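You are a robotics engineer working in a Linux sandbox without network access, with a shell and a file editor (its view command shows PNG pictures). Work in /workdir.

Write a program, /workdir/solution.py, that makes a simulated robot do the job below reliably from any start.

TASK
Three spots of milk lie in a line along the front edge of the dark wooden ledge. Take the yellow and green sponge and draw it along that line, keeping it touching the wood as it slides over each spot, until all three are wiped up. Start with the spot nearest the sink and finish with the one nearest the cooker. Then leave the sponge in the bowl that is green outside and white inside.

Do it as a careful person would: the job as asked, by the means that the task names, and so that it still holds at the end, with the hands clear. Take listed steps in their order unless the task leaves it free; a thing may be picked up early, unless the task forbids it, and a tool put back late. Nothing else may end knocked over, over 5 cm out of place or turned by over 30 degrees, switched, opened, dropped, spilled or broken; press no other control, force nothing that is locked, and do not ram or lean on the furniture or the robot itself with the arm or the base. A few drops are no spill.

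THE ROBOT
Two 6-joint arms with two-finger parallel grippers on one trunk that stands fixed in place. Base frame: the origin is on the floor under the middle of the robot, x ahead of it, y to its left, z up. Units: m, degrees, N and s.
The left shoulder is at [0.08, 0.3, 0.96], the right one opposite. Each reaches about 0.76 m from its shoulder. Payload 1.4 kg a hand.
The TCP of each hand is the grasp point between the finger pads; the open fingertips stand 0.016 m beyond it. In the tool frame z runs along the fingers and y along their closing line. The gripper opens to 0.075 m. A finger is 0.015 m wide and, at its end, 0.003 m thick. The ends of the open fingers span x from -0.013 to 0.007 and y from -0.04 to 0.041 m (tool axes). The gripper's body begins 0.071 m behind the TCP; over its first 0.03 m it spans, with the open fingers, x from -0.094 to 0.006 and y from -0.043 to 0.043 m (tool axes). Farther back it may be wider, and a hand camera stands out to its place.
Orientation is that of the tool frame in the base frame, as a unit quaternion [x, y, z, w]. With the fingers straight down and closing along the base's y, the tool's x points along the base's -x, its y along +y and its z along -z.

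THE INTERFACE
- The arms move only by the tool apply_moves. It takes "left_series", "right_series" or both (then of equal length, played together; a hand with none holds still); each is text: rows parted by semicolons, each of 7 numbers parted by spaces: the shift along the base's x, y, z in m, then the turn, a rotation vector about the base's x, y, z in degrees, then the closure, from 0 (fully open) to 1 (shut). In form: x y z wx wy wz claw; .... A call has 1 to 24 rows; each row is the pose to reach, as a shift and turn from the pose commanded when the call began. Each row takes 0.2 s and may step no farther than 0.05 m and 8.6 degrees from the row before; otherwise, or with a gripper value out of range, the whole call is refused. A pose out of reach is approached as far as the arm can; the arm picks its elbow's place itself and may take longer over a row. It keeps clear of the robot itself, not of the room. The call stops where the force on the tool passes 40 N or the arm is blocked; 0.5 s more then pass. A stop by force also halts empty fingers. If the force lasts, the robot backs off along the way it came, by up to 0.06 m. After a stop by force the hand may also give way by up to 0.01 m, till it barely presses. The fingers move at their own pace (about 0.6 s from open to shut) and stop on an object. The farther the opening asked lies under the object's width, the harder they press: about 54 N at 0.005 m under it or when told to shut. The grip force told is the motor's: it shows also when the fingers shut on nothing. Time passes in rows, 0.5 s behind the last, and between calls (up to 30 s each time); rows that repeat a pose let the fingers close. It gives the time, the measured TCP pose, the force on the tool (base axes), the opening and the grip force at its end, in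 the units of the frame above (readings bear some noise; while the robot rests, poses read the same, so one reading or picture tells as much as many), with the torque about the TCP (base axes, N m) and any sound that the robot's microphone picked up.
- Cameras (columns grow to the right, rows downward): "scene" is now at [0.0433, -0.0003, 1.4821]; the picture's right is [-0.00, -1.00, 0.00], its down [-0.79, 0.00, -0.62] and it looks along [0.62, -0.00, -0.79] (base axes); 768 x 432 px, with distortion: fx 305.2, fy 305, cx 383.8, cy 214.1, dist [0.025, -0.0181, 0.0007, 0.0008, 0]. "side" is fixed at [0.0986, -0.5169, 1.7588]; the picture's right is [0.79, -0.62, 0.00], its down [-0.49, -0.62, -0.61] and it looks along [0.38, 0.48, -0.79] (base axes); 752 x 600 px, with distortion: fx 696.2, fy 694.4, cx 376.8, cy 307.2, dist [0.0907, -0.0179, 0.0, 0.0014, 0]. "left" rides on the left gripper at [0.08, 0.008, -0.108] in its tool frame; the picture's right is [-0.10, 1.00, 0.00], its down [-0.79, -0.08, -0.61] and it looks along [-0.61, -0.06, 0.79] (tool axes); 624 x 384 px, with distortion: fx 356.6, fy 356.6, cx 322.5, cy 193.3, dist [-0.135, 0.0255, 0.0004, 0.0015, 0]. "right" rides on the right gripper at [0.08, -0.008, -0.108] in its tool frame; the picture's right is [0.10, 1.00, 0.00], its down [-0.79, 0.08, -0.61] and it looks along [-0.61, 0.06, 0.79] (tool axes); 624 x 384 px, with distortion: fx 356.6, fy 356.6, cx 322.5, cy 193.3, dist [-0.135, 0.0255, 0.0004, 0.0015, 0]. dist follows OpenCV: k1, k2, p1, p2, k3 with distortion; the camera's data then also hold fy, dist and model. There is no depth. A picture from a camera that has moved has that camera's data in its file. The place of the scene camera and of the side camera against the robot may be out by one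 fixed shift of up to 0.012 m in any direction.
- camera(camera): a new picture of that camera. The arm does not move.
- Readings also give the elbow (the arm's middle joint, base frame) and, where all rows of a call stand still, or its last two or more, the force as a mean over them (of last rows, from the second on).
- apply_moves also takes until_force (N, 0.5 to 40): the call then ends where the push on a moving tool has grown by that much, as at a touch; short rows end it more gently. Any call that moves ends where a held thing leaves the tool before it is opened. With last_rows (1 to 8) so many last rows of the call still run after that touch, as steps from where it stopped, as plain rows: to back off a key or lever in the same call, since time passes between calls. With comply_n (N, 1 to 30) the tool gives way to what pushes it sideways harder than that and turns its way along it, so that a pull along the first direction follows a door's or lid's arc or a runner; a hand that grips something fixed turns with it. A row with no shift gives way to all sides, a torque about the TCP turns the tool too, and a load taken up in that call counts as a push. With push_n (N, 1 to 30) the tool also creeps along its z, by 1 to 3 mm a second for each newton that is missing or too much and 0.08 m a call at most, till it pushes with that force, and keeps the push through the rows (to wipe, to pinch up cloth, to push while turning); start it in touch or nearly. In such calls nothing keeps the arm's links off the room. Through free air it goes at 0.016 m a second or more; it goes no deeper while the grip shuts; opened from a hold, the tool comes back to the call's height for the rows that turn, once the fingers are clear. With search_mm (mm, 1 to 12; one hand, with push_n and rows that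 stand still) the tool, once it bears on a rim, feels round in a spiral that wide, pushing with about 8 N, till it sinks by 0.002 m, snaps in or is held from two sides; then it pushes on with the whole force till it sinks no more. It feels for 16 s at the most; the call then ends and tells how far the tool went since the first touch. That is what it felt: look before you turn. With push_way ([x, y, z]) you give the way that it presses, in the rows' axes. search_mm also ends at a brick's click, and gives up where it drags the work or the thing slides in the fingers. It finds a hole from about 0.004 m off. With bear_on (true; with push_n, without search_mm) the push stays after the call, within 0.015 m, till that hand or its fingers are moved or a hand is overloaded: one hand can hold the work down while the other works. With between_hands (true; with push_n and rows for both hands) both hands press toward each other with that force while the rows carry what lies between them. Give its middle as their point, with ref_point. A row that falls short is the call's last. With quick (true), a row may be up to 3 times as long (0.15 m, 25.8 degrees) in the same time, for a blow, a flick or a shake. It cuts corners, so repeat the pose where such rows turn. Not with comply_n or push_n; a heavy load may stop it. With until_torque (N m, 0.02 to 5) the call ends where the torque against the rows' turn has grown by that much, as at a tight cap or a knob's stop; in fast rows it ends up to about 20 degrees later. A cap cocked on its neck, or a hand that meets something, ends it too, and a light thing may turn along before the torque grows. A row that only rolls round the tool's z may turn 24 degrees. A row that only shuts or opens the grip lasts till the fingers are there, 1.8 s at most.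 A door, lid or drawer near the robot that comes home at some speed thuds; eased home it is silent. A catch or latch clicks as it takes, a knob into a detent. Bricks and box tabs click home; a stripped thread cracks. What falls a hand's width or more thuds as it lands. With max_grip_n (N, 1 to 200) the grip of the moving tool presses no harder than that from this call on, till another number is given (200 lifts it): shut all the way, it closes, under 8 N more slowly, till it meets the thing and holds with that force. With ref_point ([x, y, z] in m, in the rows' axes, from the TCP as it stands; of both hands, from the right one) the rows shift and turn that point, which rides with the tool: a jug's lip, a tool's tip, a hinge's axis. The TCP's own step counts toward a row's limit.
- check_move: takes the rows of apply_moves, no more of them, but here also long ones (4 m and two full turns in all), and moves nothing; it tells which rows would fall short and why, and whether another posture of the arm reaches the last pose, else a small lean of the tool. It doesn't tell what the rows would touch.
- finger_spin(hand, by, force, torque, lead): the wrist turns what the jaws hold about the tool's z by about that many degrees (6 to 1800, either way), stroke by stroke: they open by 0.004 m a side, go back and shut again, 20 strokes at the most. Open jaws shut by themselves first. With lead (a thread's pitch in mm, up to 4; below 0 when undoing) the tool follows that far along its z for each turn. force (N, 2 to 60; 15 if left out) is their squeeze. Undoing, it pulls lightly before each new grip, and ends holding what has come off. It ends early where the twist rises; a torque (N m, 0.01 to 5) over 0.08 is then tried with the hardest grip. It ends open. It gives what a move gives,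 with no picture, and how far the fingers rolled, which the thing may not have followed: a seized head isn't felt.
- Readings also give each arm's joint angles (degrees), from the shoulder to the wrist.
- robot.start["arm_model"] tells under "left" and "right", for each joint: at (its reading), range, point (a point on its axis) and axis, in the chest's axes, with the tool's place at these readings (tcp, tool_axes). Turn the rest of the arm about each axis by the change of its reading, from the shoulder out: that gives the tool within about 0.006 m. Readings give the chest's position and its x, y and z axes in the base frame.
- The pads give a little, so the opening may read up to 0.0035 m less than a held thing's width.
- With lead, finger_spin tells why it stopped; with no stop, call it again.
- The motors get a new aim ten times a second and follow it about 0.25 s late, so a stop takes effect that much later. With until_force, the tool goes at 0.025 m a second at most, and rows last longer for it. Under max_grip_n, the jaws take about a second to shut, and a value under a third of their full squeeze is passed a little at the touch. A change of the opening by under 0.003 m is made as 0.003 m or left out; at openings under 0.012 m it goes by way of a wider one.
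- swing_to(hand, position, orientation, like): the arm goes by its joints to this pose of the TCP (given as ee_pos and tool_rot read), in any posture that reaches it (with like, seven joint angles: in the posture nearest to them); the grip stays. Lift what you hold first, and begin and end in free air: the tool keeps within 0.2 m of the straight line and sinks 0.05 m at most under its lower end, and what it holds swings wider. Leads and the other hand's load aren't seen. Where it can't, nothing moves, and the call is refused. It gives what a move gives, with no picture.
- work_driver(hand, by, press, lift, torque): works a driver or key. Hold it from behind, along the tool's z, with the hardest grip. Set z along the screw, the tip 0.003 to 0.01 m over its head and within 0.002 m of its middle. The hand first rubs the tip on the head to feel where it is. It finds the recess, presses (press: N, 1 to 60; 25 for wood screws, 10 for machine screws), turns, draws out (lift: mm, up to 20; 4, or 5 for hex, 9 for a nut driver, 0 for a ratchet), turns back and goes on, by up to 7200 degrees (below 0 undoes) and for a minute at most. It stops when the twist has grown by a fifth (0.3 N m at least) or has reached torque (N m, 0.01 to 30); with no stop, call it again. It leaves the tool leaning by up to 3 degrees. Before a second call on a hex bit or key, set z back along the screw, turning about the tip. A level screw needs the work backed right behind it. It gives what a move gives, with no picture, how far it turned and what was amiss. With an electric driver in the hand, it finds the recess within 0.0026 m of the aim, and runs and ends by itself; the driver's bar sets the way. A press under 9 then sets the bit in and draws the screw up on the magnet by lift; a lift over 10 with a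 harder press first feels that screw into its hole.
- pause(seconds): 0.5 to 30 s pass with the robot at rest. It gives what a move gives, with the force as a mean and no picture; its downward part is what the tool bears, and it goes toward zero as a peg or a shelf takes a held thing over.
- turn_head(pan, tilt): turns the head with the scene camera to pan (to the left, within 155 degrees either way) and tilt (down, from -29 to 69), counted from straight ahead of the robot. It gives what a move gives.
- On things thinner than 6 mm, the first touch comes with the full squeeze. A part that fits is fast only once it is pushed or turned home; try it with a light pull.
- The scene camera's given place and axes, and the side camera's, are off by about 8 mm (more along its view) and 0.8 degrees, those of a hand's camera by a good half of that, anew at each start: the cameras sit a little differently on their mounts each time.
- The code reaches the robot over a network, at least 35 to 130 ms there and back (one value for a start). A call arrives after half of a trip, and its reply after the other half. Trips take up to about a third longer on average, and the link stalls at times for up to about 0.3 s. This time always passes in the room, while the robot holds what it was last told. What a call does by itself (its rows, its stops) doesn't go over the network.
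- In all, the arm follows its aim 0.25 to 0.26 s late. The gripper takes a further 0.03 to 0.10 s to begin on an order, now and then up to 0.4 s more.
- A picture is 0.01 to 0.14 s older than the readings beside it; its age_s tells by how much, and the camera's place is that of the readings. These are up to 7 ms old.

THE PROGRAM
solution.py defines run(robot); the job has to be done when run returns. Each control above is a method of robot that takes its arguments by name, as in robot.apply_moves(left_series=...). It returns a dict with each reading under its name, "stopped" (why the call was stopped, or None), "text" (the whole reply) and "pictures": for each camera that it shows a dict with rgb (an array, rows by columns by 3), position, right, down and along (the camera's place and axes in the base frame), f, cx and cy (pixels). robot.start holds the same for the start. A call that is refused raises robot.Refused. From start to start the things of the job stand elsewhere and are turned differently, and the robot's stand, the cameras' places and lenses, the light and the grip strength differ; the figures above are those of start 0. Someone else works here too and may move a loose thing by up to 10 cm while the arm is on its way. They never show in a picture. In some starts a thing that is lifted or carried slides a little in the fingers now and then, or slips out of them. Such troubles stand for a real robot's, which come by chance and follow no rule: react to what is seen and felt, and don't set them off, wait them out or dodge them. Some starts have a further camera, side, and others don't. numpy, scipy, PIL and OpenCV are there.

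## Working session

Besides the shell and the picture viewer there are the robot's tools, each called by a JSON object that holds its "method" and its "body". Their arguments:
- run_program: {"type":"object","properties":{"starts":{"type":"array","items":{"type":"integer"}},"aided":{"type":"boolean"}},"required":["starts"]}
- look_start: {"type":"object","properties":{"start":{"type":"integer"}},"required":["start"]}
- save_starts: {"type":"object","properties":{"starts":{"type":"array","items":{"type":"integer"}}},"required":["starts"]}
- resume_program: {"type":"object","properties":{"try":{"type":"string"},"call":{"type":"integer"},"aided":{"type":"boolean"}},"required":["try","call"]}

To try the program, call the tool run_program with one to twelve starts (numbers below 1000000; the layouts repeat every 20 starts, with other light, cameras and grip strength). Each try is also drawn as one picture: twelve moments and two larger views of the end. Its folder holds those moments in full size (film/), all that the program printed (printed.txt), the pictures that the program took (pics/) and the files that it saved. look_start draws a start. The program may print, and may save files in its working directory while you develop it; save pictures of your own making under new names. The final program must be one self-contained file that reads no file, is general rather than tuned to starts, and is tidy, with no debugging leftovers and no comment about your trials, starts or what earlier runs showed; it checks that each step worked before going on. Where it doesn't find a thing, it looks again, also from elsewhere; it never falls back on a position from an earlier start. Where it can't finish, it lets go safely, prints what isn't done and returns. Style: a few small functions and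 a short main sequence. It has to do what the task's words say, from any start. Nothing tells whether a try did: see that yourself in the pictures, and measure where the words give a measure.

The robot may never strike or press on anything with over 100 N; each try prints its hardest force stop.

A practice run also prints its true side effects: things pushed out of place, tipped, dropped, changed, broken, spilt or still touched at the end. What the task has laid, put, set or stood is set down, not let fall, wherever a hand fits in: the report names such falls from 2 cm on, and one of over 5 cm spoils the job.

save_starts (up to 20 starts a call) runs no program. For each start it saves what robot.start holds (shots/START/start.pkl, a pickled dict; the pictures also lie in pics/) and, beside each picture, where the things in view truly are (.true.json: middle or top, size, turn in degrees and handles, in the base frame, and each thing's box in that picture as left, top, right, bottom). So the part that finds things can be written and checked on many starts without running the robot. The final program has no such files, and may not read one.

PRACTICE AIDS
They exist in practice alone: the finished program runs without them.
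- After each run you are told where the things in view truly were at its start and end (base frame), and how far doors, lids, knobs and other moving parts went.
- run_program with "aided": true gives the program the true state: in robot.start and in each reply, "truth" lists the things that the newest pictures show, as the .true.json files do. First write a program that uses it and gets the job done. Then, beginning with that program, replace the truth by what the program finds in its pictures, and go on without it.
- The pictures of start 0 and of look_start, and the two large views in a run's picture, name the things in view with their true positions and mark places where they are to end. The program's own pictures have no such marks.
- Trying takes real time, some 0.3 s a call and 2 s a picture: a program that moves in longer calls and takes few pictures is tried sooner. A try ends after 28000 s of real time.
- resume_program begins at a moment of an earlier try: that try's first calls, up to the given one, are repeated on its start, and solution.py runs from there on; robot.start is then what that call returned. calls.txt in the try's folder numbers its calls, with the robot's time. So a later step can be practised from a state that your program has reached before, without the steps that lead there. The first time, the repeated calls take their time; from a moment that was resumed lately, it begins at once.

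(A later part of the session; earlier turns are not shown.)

```bash
cd /workdir; mkdir -p dev; python -c "
import pickle,json,numpy as np,cv2
ims=[]
for s in range(20):
    d=pickle.load(open(f'shots/{s}/start.pkl','rb'))
    p=d['pictures']['scene']
    ims.append(p['rgb'])
    print(s,list(d['pictures']),p['rgb'].shape,p['position'],p['f'],d['left_ee_pos'],d['right_ee_pos'],d.get('head pan, tilt'))
    t=json.load(open(f'shots/{s}/pics/000_scene.true.json'))
    print('   ',t)
for k in range(0,20,4):
    a=[cv2.resize(i,(768,432)) for i in ims[k:k+4]]
    m=np.vstack([np.hstack(a[:2]),np.hstack(a[2:])])
    cv2.imwrite(f'dev/m{k}.png',m[...,::-1])
"
```

```text
0 ['scene', 'right', 'left', 'side'] (432, 768, 3) [ 4.3300e-02 -3.0000e-04  1.4821e+00] 305.2 [0.307, 0.301, 0.8848] [0.3056, -0.3023, 0.8845] [-0.2, 51.7]
    {'time_s': 0.0, 'things': [{'name': 'sponge', 'centre': [0.447, -0.117, 0.926], 'corners': [[0.493, -0.089, 0.913], [0.438, -0.064, 0.913], [0.401, -0.145, 0.939], [0.456, -0.17, 0.913]], 'top_z': 0.942, 'box': [411, 210, 461, 251]}, {'name': 'cereal bowl', 'centre': [0.54, -0.319, 0.944], 'size': [0.15, 0.148, 0.068], 'yaw': 118.0, 'tilt': 0, 'foot_top_z': [0.91, 0.978], 'box': [488, 161, 555, 214]}, {'name': 'spinach leaf', 'centre': [0.746, 0.272, 0.918], 'size': [0.071, 0.037, 0.009], 'yaw': -69.0, 'tilt': 6, 'foot_top_z': [0.91, 0.927], 'box': [275, 143, 301, 152]}, {'name': 'seasoning jar', 'centre': [0.693, 0.088, 0.973], 'size': [0.058, 0.057, 0.126], 'yaw': -20.0, 'tilt': 0, 'foot_top_z': [0.91, 1.036], 'box': [336, 125, 362, 167]}]}
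1 ['scene', 'right', 'left', 'side'] (432, 768, 3) [0.034  0.0104 1.4727] 344.0 [0.3043, 0.2983, 0.8867] [0.3032, -0.2991, 0.8846] [7.4, 58.1]
    {'time_s': 0.0, 'things': [{'name': 'sponge', 'centre': [0.559, -0.03, 0.926], 'corners': [[0.593, 0.011, 0.913], [0.534, 0.018, 0.913], [0.525, -0.071, 0.939], [0.584, -0.078, 0.913]], 'top_z': 0.942, 'box': [414, 123, 464, 162]}, {'name': 'cereal bowl', 'centre': [0.51, -0.236, 0.944], 'size': [0.15, 0.148, 0.068], 'yaw': -1.0, 'tilt': 0, 'foot_top_z': [0.91, 0.978], 'box': [511, 123, 597, 191]}, {'name': 'seasoning jar', 'centre': [0.693, 0.188, 0.973], 'size': [0.058, 0.057, 0.126], 'yaw': -20.0, 'tilt': 0, 'foot_top_z': [0.91, 1.036], 'box': [331, 51, 361, 105]}, {'name': 'seasoning jar flip lid', 'centre': [0.693, 0.188, 1.04], 'handles': [[0.682, 0.159, 1.04]], 'moves': 'turns', 'axis': [-0.94, 0.34, 0.0], 'pivot': [0.703, 0.215, 1.036], 'now': -0.0, 'shut_open': [0.0, 150.0], 'box': [330, 38, 359, 57]}, {'name': 'spinach leaf', 'centre': [0.746, 0.372, 0.918], 'size': [0.071, 0.037, 0.009], 'yaw': -69.0, 'tilt': 6, 'foot_top_z': [0.91, 0.927], 'box': [265, 71, 294, 81]}]}
2 ['scene', 'right', 'left', 'side'] (432, 768, 3) [ 0.0382 -0.0032  1.4765] 355.4 [0.3082, 0.3, 0.8857] [0.3062, -0.3003, 0.8846] [-2.2, 55.5]
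    {'time_s': 0.0, 'things': [{'name': 'sponge', 'centre': [0.441, -0.038, 0.926], 'corners': [[0.489, -0.063, 0.927], [0.482, -0.003, 0.913], [0.393, -0.013, 0.913], [0.4, -0.073, 0.913]], 'top_z': 0.942, 'box': [369, 181, 411, 233]}, {'name': 'cereal bowl', 'centre': [0.497, -0.203, 0.944], 'size': [0.15, 0.148, 0.068], 'yaw': 104.0, 'tilt': 0, 'foot_top_z': [0.91, 0.978], 'box': [436, 135, 517, 202]}, {'name': 'seasoning jar', 'centre': [0.693, 0.188, 0.973], 'size': [0.058, 0.057, 0.126], 'yaw': -20.0, 'tilt': 0, 'foot_top_z': [0.91, 1.036], 'box': [260, 79, 299, 133]}, {'name': 'seasoning jar flip lid', 'centre': [0.693, 0.188, 1.04], 'handles': [[0.682, 0.159, 1.04]], 'moves': 'turns', 'axis': [-0.94, 0.34, 0.0], 'pivot': [0.703, 0.215, 1.036], 'now': -0.0, 'shut_open': [0.0, 150.0], 'box': [258, 67, 289, 86]}, {'name': 'spinach leaf', 'centre': [0.746, 0.372, 0.918], 'size': [0.071, 0.037, 0.009], 'yaw': -69.0, 'tilt': 6, 'foot_top_z': [0.91, 0.927], 'box': [194, 105, 225, 116]}]}
3 ['scene', 'right', 'left', 'side'] (432, 768, 3) [0.0305 0.0171 1.4706] 343.9 [0.2923, 0.3762, 0.8849] [0.3783, -0.4091, 0.8849] [12.6, 59.6]
    {'time_s': 0.0, 'things': [{'name': 'sponge', 'centre': [0.533, 0.037, 0.926], 'corners': [[0.563, -0.007, 0.913], [0.562, 0.082, 0.913], [0.503, 0.081, 0.913], [0.503, -0.008, 0.927]], 'top_z': 0.942, 'box': [402, 123, 452, 162]}, {'name': 'cereal bowl', 'centre': [0.456, -0.15, 0.944], 'size': [0.15, 0.148, 0.068], 'yaw': 68.0, 'tilt': 0, 'foot_top_z': [0.91, 0.978], 'box': [483, 141, 571, 213]}, {'name': 'spinach leaf', 'centre': [0.672, -0.467, 0.979], 'size': [0.057, 0.04, 0.007], 'yaw': 10.0, 'tilt': 27, 'foot_top_z': [0.961, 0.996], 'box': [680, 101, 706, 123]}, {'name': 'spinach leaf', 'centre': [0.679, -0.48, 0.98], 'size': [0.07, 0.042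, 0.008], 'yaw': -169.0, 'tilt': 12, 'foot_top_z': [0.968, 0.991], 'box': [697, 97, 713, 125]}, {'name': 'spinach leaf', 'centre': [0.689, -0.44, 0.971], 'size': [0.067, 0.044, 0.009], 'yaw': -47.0, 'tilt': 8, 'foot_top_z': [0.961, 0.982], 'box': [669, 99, 689, 117]}, {'name': 'spinach leaf', 'centre': [0.693, -0.429, 0.977], 'size': [0.061, 0.037, 0.008], 'yaw': -42.0, 'tilt': 10, 'foot_top_z': [0.967, 0.986], 'box': [660, 96, 685, 111]}, {'name': 'spinach leaf', 'centre': [0.68, -0.512, 0.974], 'size': [0.058, 0.044, 0.007], 'yaw': -140.0, 'tilt': 24, 'foot_top_z': [0.956, 0.992], 'box': [708, 105, 725, 126]}, {'name': 'spinach leaf', 'centre': [0.692, -0.524, 0.967], 'size': [0.059, 0.046, 0.009], 'yaw': -154.0, 'tilt': 19, 'foot_top_z': [0.951, 0.983], 'box': [710, 105, 729, 126]}, {'name': 'spinach leaf', 'centre': [0.717, -0.408, 0.973], 'size': [0.056, 0.044, 0.008], 'yaw': 107.0, 'tilt': 3, 'foot_top_z': [0.967, 0.979], 'box': [644, 90, 660, 105]}, {'name': 'spinach leaf', 'centre': [0.718, -0.415, 0.975], 'size': [0.058, 0.043, 0.01], 'yaw': 104.0, 'tilt': 5, 'foot_top_z': [0.967, 0.983], 'box': [648, 89, 676, 104]}, {'name': 'spinach leaf', 'centre': [0.704, -0.54, 0.972], 'size': [0.059, 0.04, 0.009], 'yaw': -126.0, 'tilt': 28, 'foot_top_z': [0.955, 0.99], 'box': [713, 102, 743, 124]}, {'name': 'frying pan', 'centre': [0.674, -0.497, 0.979], 'size': [0.246, 0.414, 0.075], 'yaw': -78.0, 'tilt': 0, 'foot_top_z': [0.941, 1.016], 'handles': [[0.546, -0.525, 0.997]], 'box': [629, 45, 763, 138]}, {'name': 'spinach leaf', 'centre': [0.712, -0.536, 0.973], 'size': [0.074, 0.044, 0.008], 'yaw': -133.0, 'tilt': 25, 'foot_top_z': [0.954, 0.992], 'box': [711, 97, 740, 122]}, {'name': 'spinach leaf', 'centre': [0.729, -0.464, 0.971], 'size': [0.065, 0.045, 0.009], 'yaw': -22.0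, 'tilt': 11, 'foot_top_z': [0.962, 0.981], 'box': [672, 87, 696, 102]}, {'name': 'spinach leaf', 'centre': [0.747, -0.406, 0.964], 'size': [0.073, 0.045, 0.01], 'yaw': -108.0, 'tilt': 16, 'foot_top_z': [0.947, 0.98], 'box': [638, 84, 664, 91]}, {'name': 'spinach leaf', 'centre': [0.736, -0.497, 0.982], 'size': [0.071, 0.047, 0.007], 'yaw': 121.0, 'tilt': 4, 'foot_top_z': [0.976, 0.988], 'box': [688, 86, 718, 102]}]}
4 ['scene', 'right', 'left', 'side'] (432, 768, 3) [ 0.0478 -0.0341  1.4974] 303.4 [0.3059, 0.2978, 0.8856] [0.3069, -0.3004, 0.8847] [-20.0, 42.6]
    {'time_s': 0.0, 'things': [{'name': 'sponge', 'centre': [0.631, -0.108, 0.926], 'corners': [[0.671, -0.072, 0.913], [0.614, -0.057, 0.913], [0.59, -0.143, 0.927], [0.648, -0.159, 0.913]], 'top_z': 0.942, 'box': [311, 211, 350, 239]}, {'name': 'cereal bowl', 'centre': [0.619, -0.294, 0.944], 'size': [0.15, 0.148, 0.068], 'yaw': 89.0, 'tilt': 0, 'foot_top_z': [0.91, 0.978], 'box': [371, 180, 428, 224]}]}
5 ['scene', 'right', 'left', 'side'] (432, 768, 3) [0.0535 0.0188 1.5   ] 328.0 [0.3062, 0.2985, 0.8844] [0.3052, -0.2989, 0.8844] [10.7, 41.1]
    {'time_s': 0.0, 'things': [{'name': 'sponge', 'centre': [0.503, -0.057, 0.926], 'corners': [[0.551, -0.033, 0.927], [0.462, -0.022, 0.939], [0.455, -0.081, 0.927], [0.544, -0.092, 0.913]], 'top_z': 0.942, 'box': [435, 266, 474, 318]}, {'name': 'cereal bowl', 'centre': [0.52, -0.212, 0.944], 'size': [0.15, 0.148, 0.068], 'yaw': 11.0, 'tilt': 0, 'foot_top_z': [0.91, 0.978], 'box': [500, 252, 585, 321]}, {'name': 'seasoning jar', 'centre': [0.693, 0.138, 0.973], 'size': [0.058, 0.057, 0.126], 'yaw': -20.0, 'tilt': 0, 'foot_top_z': [0.91, 1.036], 'box': [368, 186, 392, 230]}, {'name': 'spinach leaf', 'centre': [0.746, 0.322, 0.918], 'size': [0.071, 0.037, 0.009], 'yaw':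 -69.0, 'tilt': 6, 'foot_top_z': [0.91, 0.927], 'box': [309, 197, 331, 204]}, {'name': 'seasoning jar flip lid', 'centre': [0.693, 0.138, 1.04], 'handles': [[0.682, 0.109, 1.04]], 'moves': 'turns', 'axis': [-0.94, 0.34, 0.0], 'pivot': [0.703, 0.165, 1.036], 'now': -0.0, 'shut_open': [0.0, 150.0], 'box': [367, 175, 394, 190]}]}
6 ['scene', 'right', 'left', 'side'] (432, 768, 3) [0.0346 0.0062 1.4729] 348.7 [0.306, 0.3004, 0.8864] [0.3787, -0.4088, 0.8859] [4.4, 58.0]
    {'time_s': 0.0, 'things': [{'name': 'sponge', 'centre': [0.5, -0.06, 0.926], 'corners': [[0.553, -0.068, 0.913], [0.528, -0.014, 0.913], [0.447, -0.052, 0.927], [0.472, -0.106, 0.913]], 'top_z': 0.942, 'box': [412, 141, 460, 191]}, {'name': 'cereal bowl', 'centre': [0.462, -0.235, 0.944], 'size': [0.15, 0.148, 0.068], 'yaw': 171.0, 'tilt': 0, 'foot_top_z': [0.91, 0.978], 'box': [493, 139, 580, 209]}, {'name': 'spinach leaf', 'centre': [0.722, -0.517, 0.979], 'size': [0.057, 0.04, 0.007], 'yaw': 10.0, 'tilt': 27, 'foot_top_z': [0.961, 0.996], 'box': [641, 71, 664, 90]}, {'name': 'spinach leaf', 'centre': [0.741, -0.514, 0.948], 'size': [0.072, 0.047, 0.007], 'yaw': 135.0, 'tilt': 15, 'foot_top_z': [0.939, 0.958]}, {'name': 'spinach leaf', 'centre': [0.729, -0.53, 0.98], 'size': [0.07, 0.042, 0.008], 'yaw': -169.0, 'tilt': 12, 'foot_top_z': [0.968, 0.991], 'box': [654, 67, 670, 91]}, {'name': 'spinach leaf', 'centre': [0.739, -0.49, 0.971], 'size': [0.067, 0.044, 0.009], 'yaw': -47.0, 'tilt': 8, 'foot_top_z': [0.961, 0.982], 'box': [632, 71, 647, 86]}, {'name': 'spinach leaf', 'centre': [0.741, -0.518, 0.954], 'size': [0.071, 0.046, 0.009], 'yaw': 171.0, 'tilt': 19, 'foot_top_z': [0.939, 0.97]}, {'name': 'spinach leaf', 'centre': [0.75, -0.473, 0.964], 'size': [0.061, 0.039, 0.009], 'yaw': 161.0, 'tilt': 15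, 'foot_top_z': [0.951, 0.977]}, {'name': 'spinach leaf', 'centre': [0.736, -0.51, 0.968], 'size': [0.07, 0.043, 0.011], 'yaw': -41.0, 'tilt': 10, 'foot_top_z': [0.956, 0.98]}, {'name': 'spinach leaf', 'centre': [0.743, -0.479, 0.977], 'size': [0.061, 0.037, 0.008], 'yaw': -42.0, 'tilt': 10, 'foot_top_z': [0.967, 0.986], 'box': [622, 69, 644, 83]}, {'name': 'spinach leaf', 'centre': [0.73, -0.562, 0.974], 'size': [0.058, 0.044, 0.007], 'yaw': -140.0, 'tilt': 24, 'foot_top_z': [0.956, 0.992], 'box': [664, 73, 681, 91]}, {'name': 'spinach leaf', 'centre': [0.758, -0.474, 0.969], 'size': [0.066, 0.045, 0.007], 'yaw': -26.0, 'tilt': 3, 'foot_top_z': [0.964, 0.974]}, {'name': 'spinach leaf', 'centre': [0.768, -0.467, 0.955], 'size': [0.057, 0.045, 0.01], 'yaw': 122.0, 'tilt': 4, 'foot_top_z': [0.948, 0.962]}, {'name': 'spinach leaf', 'centre': [0.767, -0.458, 0.973], 'size': [0.056, 0.044, 0.008], 'yaw': 107.0, 'tilt': 3, 'foot_top_z': [0.967, 0.979], 'box': [606, 67, 622, 79]}, {'name': 'spinach leaf', 'centre': [0.768, -0.465, 0.975], 'size': [0.058, 0.043, 0.01], 'yaw': 104.0, 'tilt': 5, 'foot_top_z': [0.967, 0.983], 'box': [609, 65, 635, 78]}, {'name': 'spinach leaf', 'centre': [0.742, -0.574, 0.967], 'size': [0.059, 0.046, 0.009], 'yaw': -154.0, 'tilt': 19, 'foot_top_z': [0.951, 0.983], 'box': [665, 75, 685, 91]}]}
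7 ['scene', 'right', 'left', 'side'] (432, 768, 3) [0.0562 0.0021 1.5019] 351.0 [0.3062, 0.2984, 0.8853] [0.3072, -0.2998, 0.8845] [1.2, 40.0]
    {'time_s': 0.0, 'things': [{'name': 'sponge', 'centre': [0.579, 0.012, 0.926], 'corners': [[0.623, 0.043, 0.939], [0.568, 0.065, 0.913], [0.535, -0.019, 0.913], [0.59, -0.041, 0.927]], 'top_z': 0.942, 'box': [357, 248, 408, 290]}, {'name': 'cereal bowl', 'centre': [0.572, -0.18, 0.944], 'size': [0.15, 0.148, 0.068], 'yaw': -32.0, 'tilt': 0, 'foot_top_z': [0.91, 0.978], 'box': [441, 232, 517, 294]}, {'name': 'seasoning jar', 'centre': [0.693, 0.188, 0.973], 'size': [0.058, 0.057, 0.126], 'yaw': -20.0, 'tilt': 0, 'foot_top_z': [0.91, 1.036], 'box': [292, 195, 324, 242]}, {'name': 'seasoning jar flip lid', 'centre': [0.693, 0.188, 1.04], 'handles': [[0.682, 0.159, 1.04]], 'moves': 'turns', 'axis': [-0.94, 0.34, 0.0], 'pivot': [0.703, 0.215, 1.036], 'now': -0.0, 'shut_open': [0.0, 150.0], 'box': [291, 184, 320, 201]}, {'name': 'spinach leaf', 'centre': [0.746, 0.372, 0.918], 'size': [0.071, 0.037, 0.009], 'yaw': -69.0, 'tilt': 6, 'foot_top_z': [0.91, 0.927], 'box': [230, 213, 258, 222]}]}
8 ['scene', 'right', 'left', 'side'] (432, 768, 3) [0.0568 0.0049 1.503 ] 292.5 [0.3058, 0.3013, 0.8846] [0.306, -0.2999, 0.8841] [2.7, 39.3]
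    {'time_s': 0.0, 'things': [{'name': 'sponge', 'centre': [0.517, -0.097, 0.926], 'corners': [[0.563, -0.069, 0.913], [0.473, -0.065, 0.913], [0.471, -0.125, 0.913], [0.56, -0.129, 0.927]], 'top_z': 0.942, 'box': [420, 263, 450, 304]}, {'name': 'cereal bowl', 'centre': [0.65, -0.242, 0.944], 'size': [0.15, 0.148, 0.068], 'yaw': 71.0, 'tilt': 0, 'foot_top_z': [0.91, 0.978], 'box': [459, 214, 519, 259]}]}
9 ['scene', 'right', 'left', 'side'] (432, 768, 3) [0.0373 0.0176 1.4774] 328.2 [0.3061, 0.3004, 0.8851] [0.3069, -0.3021, 0.8848] [11.9, 54.9]
    {'time_s': 0.0, 'things': [{'name': 'sponge', 'centre': [0.473, -0.028, 0.926], 'corners': [[0.522, -0.006, 0.913], [0.433, 0.009, 0.939], [0.424, -0.05, 0.913], [0.513, -0.065, 0.913]], 'top_z': 0.942, 'box': [423, 185, 467, 236]}, {'name': 'cereal bowl', 'centre': [0.516, -0.178, 0.944], 'size': [0.15, 0.148, 0.068], 'yaw': -88.0, 'tilt': 0, 'foot_top_z': [0.91, 0.978], 'box': [489, 162, 570, 226]}, {'name': 'seasoning jar', 'centre': [0.693, 0.188, 0.973], 'size': [0.058, 0.057, 0.126], 'yaw': -20.0, 'tilt': 0, 'foot_top_z': [0.91, 1.036], 'box': [353, 89, 380, 139]}, {'name': 'seasoning jar flip lid', 'centre': [0.693, 0.188, 1.04], 'handles': [[0.682, 0.159, 1.04]], 'moves': 'turns', 'axis': [-0.94, 0.34, 0.0], 'pivot': [0.703, 0.215, 1.036], 'now': -0.0, 'shut_open': [0.0, 150.0], 'box': [353, 78, 380, 95]}, {'name': 'spinach leaf', 'centre': [0.746, 0.372, 0.918], 'size': [0.071, 0.037, 0.009], 'yaw': -69.0, 'tilt': 6, 'foot_top_z': [0.91, 0.927], 'box': [293, 104, 318, 112]}]}
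10 ['scene', 'right', 'left', 'side'] (432, 768, 3) [ 4.7900e-02 -1.3000e-03  1.4883e+00] 318.5 [0.3069, 0.2999, 0.8856] [0.3085, -0.3001, 0.885] [-0.8, 47.9]
    {'time_s': 0.0, 'things': [{'name': 'sponge', 'centre': [0.495, -0.034, 0.926], 'corners': [[0.542, -0.008, 0.927], [0.453, -0.001, 0.939], [0.448, -0.06, 0.927], [0.537, -0.067, 0.913]], 'top_z': 0.942, 'box': [374, 207, 404, 247]}, {'name': 'cereal bowl', 'centre': [0.668, -0.113, 0.944], 'size': [0.15, 0.148, 0.068], 'yaw': -10.0, 'tilt': 0, 'foot_top_z': [0.91, 0.978], 'box': [390, 143, 449, 189]}]}
11 ['scene', 'right', 'left', 'side'] (432, 768, 3) [ 0.0528 -0.0152  1.4977] 333.8 [0.308, 0.3003, 0.886] [0.3072, -0.3023, 0.8846] [-8.8, 42.3]
    {'time_s': 0.0, 'things': [{'name': 'sponge', 'centre': [0.539, -0.12, 0.926], 'corners': [[0.583, -0.151, 0.913], [0.551, -0.067, 0.939], [0.495, -0.089, 0.913], [0.527, -0.173, 0.913]], 'top_z': 0.942, 'box': [369, 230, 419, 271]}, {'name': 'cereal bowl', 'centre': [0.548, -0.305, 0.944], 'size': [0.15, 0.148, 0.068], 'yaw': 158.0, 'tilt': 0, 'foot_top_z': [0.91, 0.978], 'box': [442, 199, 507, 253]}, {'name': 'spinach leaf', 'centre': [0.746, 0.272, 0.918], 'size': [0.071, 0.037, 0.009], 'yaw': -69.0, 'tilt': 6, 'foot_top_z': [0.91, 0.927], 'box': [216, 207, 241, 217]}, {'name': 'seasoning jar', 'centre': [0.693, 0.088, 0.973], 'size': [0.058, 0.057, 0.126], 'yaw': -20.0, 'tilt': 0, 'foot_top_z': [0.91, 1.036], 'box': [279, 181, 312, 226]}]}
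12 ['scene', 'right', 'left', 'side'] (432, 768, 3) [ 0.042  -0.019   1.4831] 347.8 [0.3076, 0.2979, 0.8853] [0.3063, -0.3003, 0.8846] [-12.2, 51.1]
    {'time_s': 0.0, 'things': [{'name': 'sponge', 'centre': [0.576, -0.088, 0.926], 'corners': [[0.627, -0.07, 0.913], [0.54, -0.048, 0.927], [0.525, -0.106, 0.913], [0.612, -0.128, 0.913]], 'top_z': 0.942, 'box': [348, 160, 381, 200]}, {'name': 'cereal bowl', 'centre': [0.582, -0.279, 0.944], 'size': [0.15, 0.148, 0.068], 'yaw': -4.0, 'tilt': 0, 'foot_top_z': [0.91, 0.978], 'box': [415, 126, 485, 181]}, {'name': 'seasoning jar', 'centre': [0.693, 0.138, 0.973], 'size': [0.058, 0.057, 0.126], 'yaw': -20.0, 'tilt': 0, 'foot_top_z': [0.91, 1.036], 'box': [230, 119, 274, 171]}, {'name': 'spinach leaf', 'centre': [0.746, 0.322, 0.918], 'size': [0.071, 0.037, 0.009], 'yaw': -69.0, 'tilt': 6, 'foot_top_z': [0.91, 0.927], 'box': [164, 151, 194, 163]}, {'name': 'seasoning jar flip lid', 'centre': [0.693, 0.138, 1.04], 'handles': [[0.682, 0.109, 1.04]], 'moves': 'turns', 'axis': [-0.94, 0.34, 0.0], 'pivot': [0.703, 0.165, 1.036], 'now': -0.0, 'shut_open': [0.0, 150.0], 'box': [229, 109, 260, 127]}]}
13 ['scene', 'right', 'left', 'side'] (432, 768, 3) [ 0.0395 -0.0129  1.4789] 329.5 [0.3061, 0.3023, 0.8854] [0.3066, -0.2981, 0.8846] [-8.6, 53.9]
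    {'time_s': 0.0, 'things': [{'name': 'sponge', 'centre': [0.51, -0.079, 0.926], 'corners': [[0.545, -0.12, 0.913], [0.534, -0.031, 0.913], [0.475, -0.038, 0.913], [0.485, -0.127, 0.927]], 'top_z': 0.942, 'box': [351, 168, 399, 204]}, {'name': 'cereal bowl', 'centre': [0.592, -0.261, 0.944], 'size': [0.15, 0.148, 0.068], 'yaw': 115.0, 'tilt': 0, 'foot_top_z': [0.91, 0.978], 'box': [416, 115, 481, 168]}, {'name': 'seasoning jar', 'centre': [0.693, 0.138, 0.973], 'size': [0.058, 0.057, 0.126], 'yaw': -20.0, 'tilt': 0, 'foot_top_z': [0.91, 1.036], 'box': [253, 102, 291, 151]}, {'name': 'spinach leaf', 'centre': [0.746, 0.322, 0.918], 'size': [0.071, 0.037, 0.009], 'yaw': -69.0, 'tilt': 6, 'foot_top_z': [0.91, 0.927], 'box': [190, 129, 220, 140]}, {'name': 'seasoning jar flip lid', 'centre': [0.693, 0.138, 1.04], 'handles': [[0.682, 0.109, 1.04]], 'moves': 'turns', 'axis': [-0.94, 0.34, 0.0], 'pivot': [0.703, 0.165, 1.036], 'now': -0.0, 'shut_open': [0.0, 150.0], 'box': [252, 91, 281, 109]}]}
14 ['scene', 'right', 'left', 'side'] (432, 768, 3) [ 0.033  -0.0134  1.4721] 286.0 [0.3063, 0.3008, 0.8851] [0.3068, -0.2998, 0.8847] [-9.6, 58.5]
    {'time_s': 0.0, 'things': [{'name': 'sponge', 'centre': [0.476, -0.049, 0.926], 'corners': [[0.523, -0.076, 0.913], [0.519, -0.016, 0.913], [0.43, -0.022, 0.927], [0.433, -0.082, 0.913]], 'top_z': 0.942, 'box': [348, 152, 383, 193]}, {'name': 'cereal bowl', 'centre': [0.52, -0.22, 0.944], 'size': [0.15, 0.148, 0.068], 'yaw': -124.0, 'tilt': 0, 'foot_top_z': [0.91, 0.978], 'box': [402, 113, 466, 166]}, {'name': 'seasoning jar', 'centre': [0.693, 0.138, 0.973], 'size': [0.058, 0.057, 0.126], 'yaw': -20.0, 'tilt': 0, 'foot_top_z': [0.91, 1.036], 'box': [262, 82, 298, 130]}, {'name': 'spinach leaf', 'centre': [0.746, 0.322, 0.918], 'size':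 [0.071, 0.037, 0.009], 'yaw': -69.0, 'tilt': 6, 'foot_top_z': [0.91, 0.927], 'box': [207, 110, 232, 120]}, {'name': 'seasoning jar flip lid', 'centre': [0.693, 0.138, 1.04], 'handles': [[0.682, 0.109, 1.04]], 'moves': 'turns', 'axis': [-0.94, 0.34, 0.0], 'pivot': [0.703, 0.165, 1.036], 'now': -0.0, 'shut_open': [0.0, 150.0], 'box': [260, 72, 287, 89]}]}
15 ['scene', 'right', 'left', 'side'] (432, 768, 3) [0.0523 0.0345 1.5058] 289.7 [0.3063, 0.2998, 0.8871] [0.3063, -0.2999, 0.8843] [19.3, 37.8]
    {'time_s': 0.0, 'things': [{'name': 'sponge', 'centre': [0.517, 0.015, 0.926], 'corners': [[0.57, 0.008, 0.913], [0.544, 0.061, 0.927], [0.464, 0.022, 0.939], [0.49, -0.031, 0.927]], 'top_z': 0.942, 'box': [435, 276, 475, 319]}, {'name': 'cereal bowl', 'centre': [0.59, -0.181, 0.944], 'size': [0.15, 0.148, 0.068], 'yaw': 86.0, 'tilt': 0, 'foot_top_z': [0.91, 0.978], 'box': [514, 257, 590, 316]}, {'name': 'seasoning jar', 'centre': [0.693, 0.238, 0.973], 'size': [0.058, 0.057, 0.126], 'yaw': -20.0, 'tilt': 0, 'foot_top_z': [0.91, 1.036], 'box': [378, 202, 398, 240]}, {'name': 'seasoning jar flip lid', 'centre': [0.693, 0.238, 1.04], 'handles': [[0.682, 0.209, 1.04]], 'moves': 'turns', 'axis': [-0.94, 0.34, 0.0], 'pivot': [0.703, 0.265, 1.036], 'now': -0.0, 'shut_open': [0.0, 150.0], 'box': [379, 193, 399, 206]}, {'name': 'spinach leaf', 'centre': [0.722, -0.417, 0.979], 'size': [0.057, 0.04, 0.007], 'yaw': 10.0, 'tilt': 27, 'foot_top_z': [0.961, 0.996], 'box': [642, 256, 665, 273]}]}
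16 ['scene', 'right', 'left', 'side'] (432, 768, 3) [0.0561 0.0057 1.502 ] 340.7 [0.3025, 0.302, 0.8903] [0.307, -0.3002, 0.8848] [3.2, 39.9]
    {'time_s': 0.0, 'things': [{'name': 'sponge', 'centre': [0.486, -0.133, 0.926], 'corners': [[0.538, -0.146, 0.913], [0.518, -0.09, 0.913], [0.434, -0.119, 0.927], [0.454, -0.176, 0.913]], 'top_z': 0.942, 'box': [442, 275, 492, 327]}, {'name': 'cereal bowl', 'centre': [0.665, -0.276, 0.944], 'size': [0.15, 0.148, 0.068], 'yaw': -81.0, 'tilt': 0, 'foot_top_z': [0.91, 0.978], 'box': [489, 204, 557, 256]}]}
17 ['scene', 'right', 'left', 'side'] (432, 768, 3) [ 0.046  -0.0086  1.4861] 285.8 [0.3052, 0.3022, 0.8876] [0.3795, -0.4088, 0.8856] [-5.3, 49.2]
    {'time_s': 0.0, 'things': [{'name': 'sponge', 'centre': [0.439, -0.096, 0.926], 'corners': [[0.483, -0.127, 0.913], [0.484, -0.067, 0.927], [0.395, -0.065, 0.939], [0.394, -0.125, 0.927]], 'top_z': 0.942, 'box': [390, 218, 422, 259]}, {'name': 'cereal bowl', 'centre': [0.456, -0.24, 0.944], 'size': [0.15, 0.148, 0.068], 'yaw': 71.0, 'tilt': 0, 'foot_top_z': [0.91, 0.978], 'box': [434, 191, 502, 245]}, {'name': 'spinach leaf', 'centre': [0.722, -0.517, 0.979], 'size': [0.057, 0.04, 0.007], 'yaw': 10.0, 'tilt': 27, 'foot_top_z': [0.961, 0.996], 'box': [527, 129, 543, 142]}, {'name': 'spinach leaf', 'centre': [0.729, -0.53, 0.98], 'size': [0.07, 0.042, 0.008], 'yaw': -169.0, 'tilt': 12, 'foot_top_z': [0.968, 0.991], 'box': [533, 126, 548, 142]}, {'name': 'spinach leaf', 'centre': [0.739, -0.49, 0.971], 'size': [0.067, 0.044, 0.009], 'yaw': -47.0, 'tilt': 8, 'foot_top_z': [0.961, 0.982], 'box': [520, 130, 530, 140]}, {'name': 'spinach leaf', 'centre': [0.743, -0.479, 0.977], 'size': [0.061, 0.037, 0.008], 'yaw': -42.0, 'tilt': 10, 'foot_top_z': [0.967, 0.986], 'box': [513, 129, 528,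 138]}, {'name': 'spinach leaf', 'centre': [0.73, -0.562, 0.974], 'size': [0.058, 0.044, 0.007], 'yaw': -140.0, 'tilt': 24, 'foot_top_z': [0.956, 0.992], 'box': [542, 129, 556, 142]}, {'name': 'spinach leaf', 'centre': [0.767, -0.458, 0.973], 'size': [0.056, 0.044, 0.008], 'yaw': 107.0, 'tilt': 3, 'foot_top_z': [0.967, 0.979]}, {'name': 'spinach leaf', 'centre': [0.768, -0.465, 0.975], 'size': [0.058, 0.043, 0.01], 'yaw': 104.0, 'tilt': 5, 'foot_top_z': [0.967, 0.983], 'box': [502, 127, 520, 136]}, {'name': 'spinach leaf', 'centre': [0.742, -0.574, 0.967], 'size': [0.059, 0.046, 0.009], 'yaw': -154.0, 'tilt': 19, 'foot_top_z': [0.951, 0.983]}, {'name': 'spinach leaf', 'centre': [0.779, -0.514, 0.971], 'size': [0.065, 0.045, 0.009], 'yaw': -22.0, 'tilt': 11, 'foot_top_z': [0.962, 0.981], 'box': [517, 123, 532, 130]}, {'name': 'spinach leaf', 'centre': [0.754, -0.59, 0.972], 'size': [0.059, 0.04, 0.009], 'yaw': -126.0, 'tilt': 28, 'foot_top_z': [0.955, 0.99], 'box': [544, 125, 563, 138]}, {'name': 'frying pan', 'centre': [0.724, -0.547, 0.979], 'size': [0.246, 0.414, 0.075], 'yaw': -78.0, 'tilt': 0, 'foot_top_z': [0.941, 1.016], 'handles': [[0.596, -0.575, 0.997]], 'box': [488, 98, 576, 152]}, {'name': 'seasoning jar', 'centre': [0.693, 0.138, 0.973], 'size': [0.058, 0.057, 0.126], 'yaw': -20.0, 'tilt': 0, 'foot_top_z': [0.91, 1.036], 'box': [292, 141, 323, 183]}, {'name': 'spinach leaf', 'centre': [0.762, -0.586, 0.973], 'size': [0.074, 0.044, 0.008], 'yaw': -133.0, 'tilt': 25, 'foot_top_z': [0.954, 0.992], 'box': [543, 123, 560, 136]}, {'name': 'spinach leaf', 'centre': [0.786, -0.532, 0.98], 'size': [0.069, 0.043, 0.008], 'yaw': -57.0, 'tilt': 11, 'foot_top_z': [0.971, 0.989], 'box': [524, 118, 532, 130]}]}
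18 ['scene', 'right', 'left', 'side'] (432, 768, 3) [0.0556 0.0124 1.5023] 345.3 [0.3076, 0.3013, 0.8851] [0.3062, -0.2984, 0.8846] [6.9, 39.8]
    {'time_s': 0.0, 'things': [{'name': 'sponge', 'centre': [0.51, -0.151, 0.926], 'corners': [[0.55, -0.187, 0.927], [0.528, -0.1, 0.939], [0.47, -0.115, 0.913], [0.492, -0.202, 0.913]], 'top_z': 0.942, 'box': [463, 272, 519, 311]}, {'name': 'cereal bowl', 'centre': [0.678, -0.261, 0.944], 'size': [0.15, 0.148, 0.068], 'yaw': 82.0, 'tilt': 0, 'foot_top_z': [0.91, 0.978], 'box': [501, 203, 571, 254]}]}
19 ['scene', 'right', 'left', 'side'] (432, 768, 3) [ 0.0495 -0.0164  1.4928] 323.6 [0.3062, 0.2981, 0.8858] [0.3079, -0.2985, 0.8851] [-9.7, 45.2]
    {'time_s': 0.0, 'things': [{'name': 'sponge', 'centre': [0.525, -0.074, 0.926], 'corners': [[0.571, -0.103, 0.913], [0.534, -0.021, 0.939], [0.479, -0.045, 0.913], [0.516, -0.127, 0.913]], 'top_z': 0.942, 'box': [353, 222, 402, 264]}, {'name': 'cereal bowl', 'centre': [0.543, -0.27, 0.944], 'size': [0.15, 0.148, 0.068], 'yaw': 170.0, 'tilt': 0, 'foot_top_z': [0.91, 0.978], 'box': [428, 188, 492, 242]}, {'name': 'seasoning jar', 'centre': [0.693, 0.138, 0.973], 'size': [0.058, 0.057, 0.126], 'yaw': -20.0, 'tilt': 0, 'foot_top_z': [0.91, 1.036], 'box': [262, 169, 298, 215]}, {'name': 'spinach leaf', 'centre': [0.746, 0.322, 0.918], 'size': [0.071, 0.037, 0.009], 'yaw': -69.0, 'tilt': 6, 'foot_top_z': [0.91, 0.927], 'box': [201, 194, 229, 205]}, {'name': 'seasoning jar flip lid', 'centre': [0.693, 0.138, 1.04], 'handles': [[0.682, 0.109, 1.04]], 'moves': 'turns', 'axis': [-0.94, 0.34, 0.0], 'pivot': [0.703, 0.165, 1.036], 'now': -0.0, 'shut_open': [0.0, 150.0], 'box': [261, 160, 289, 176]}]}
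```

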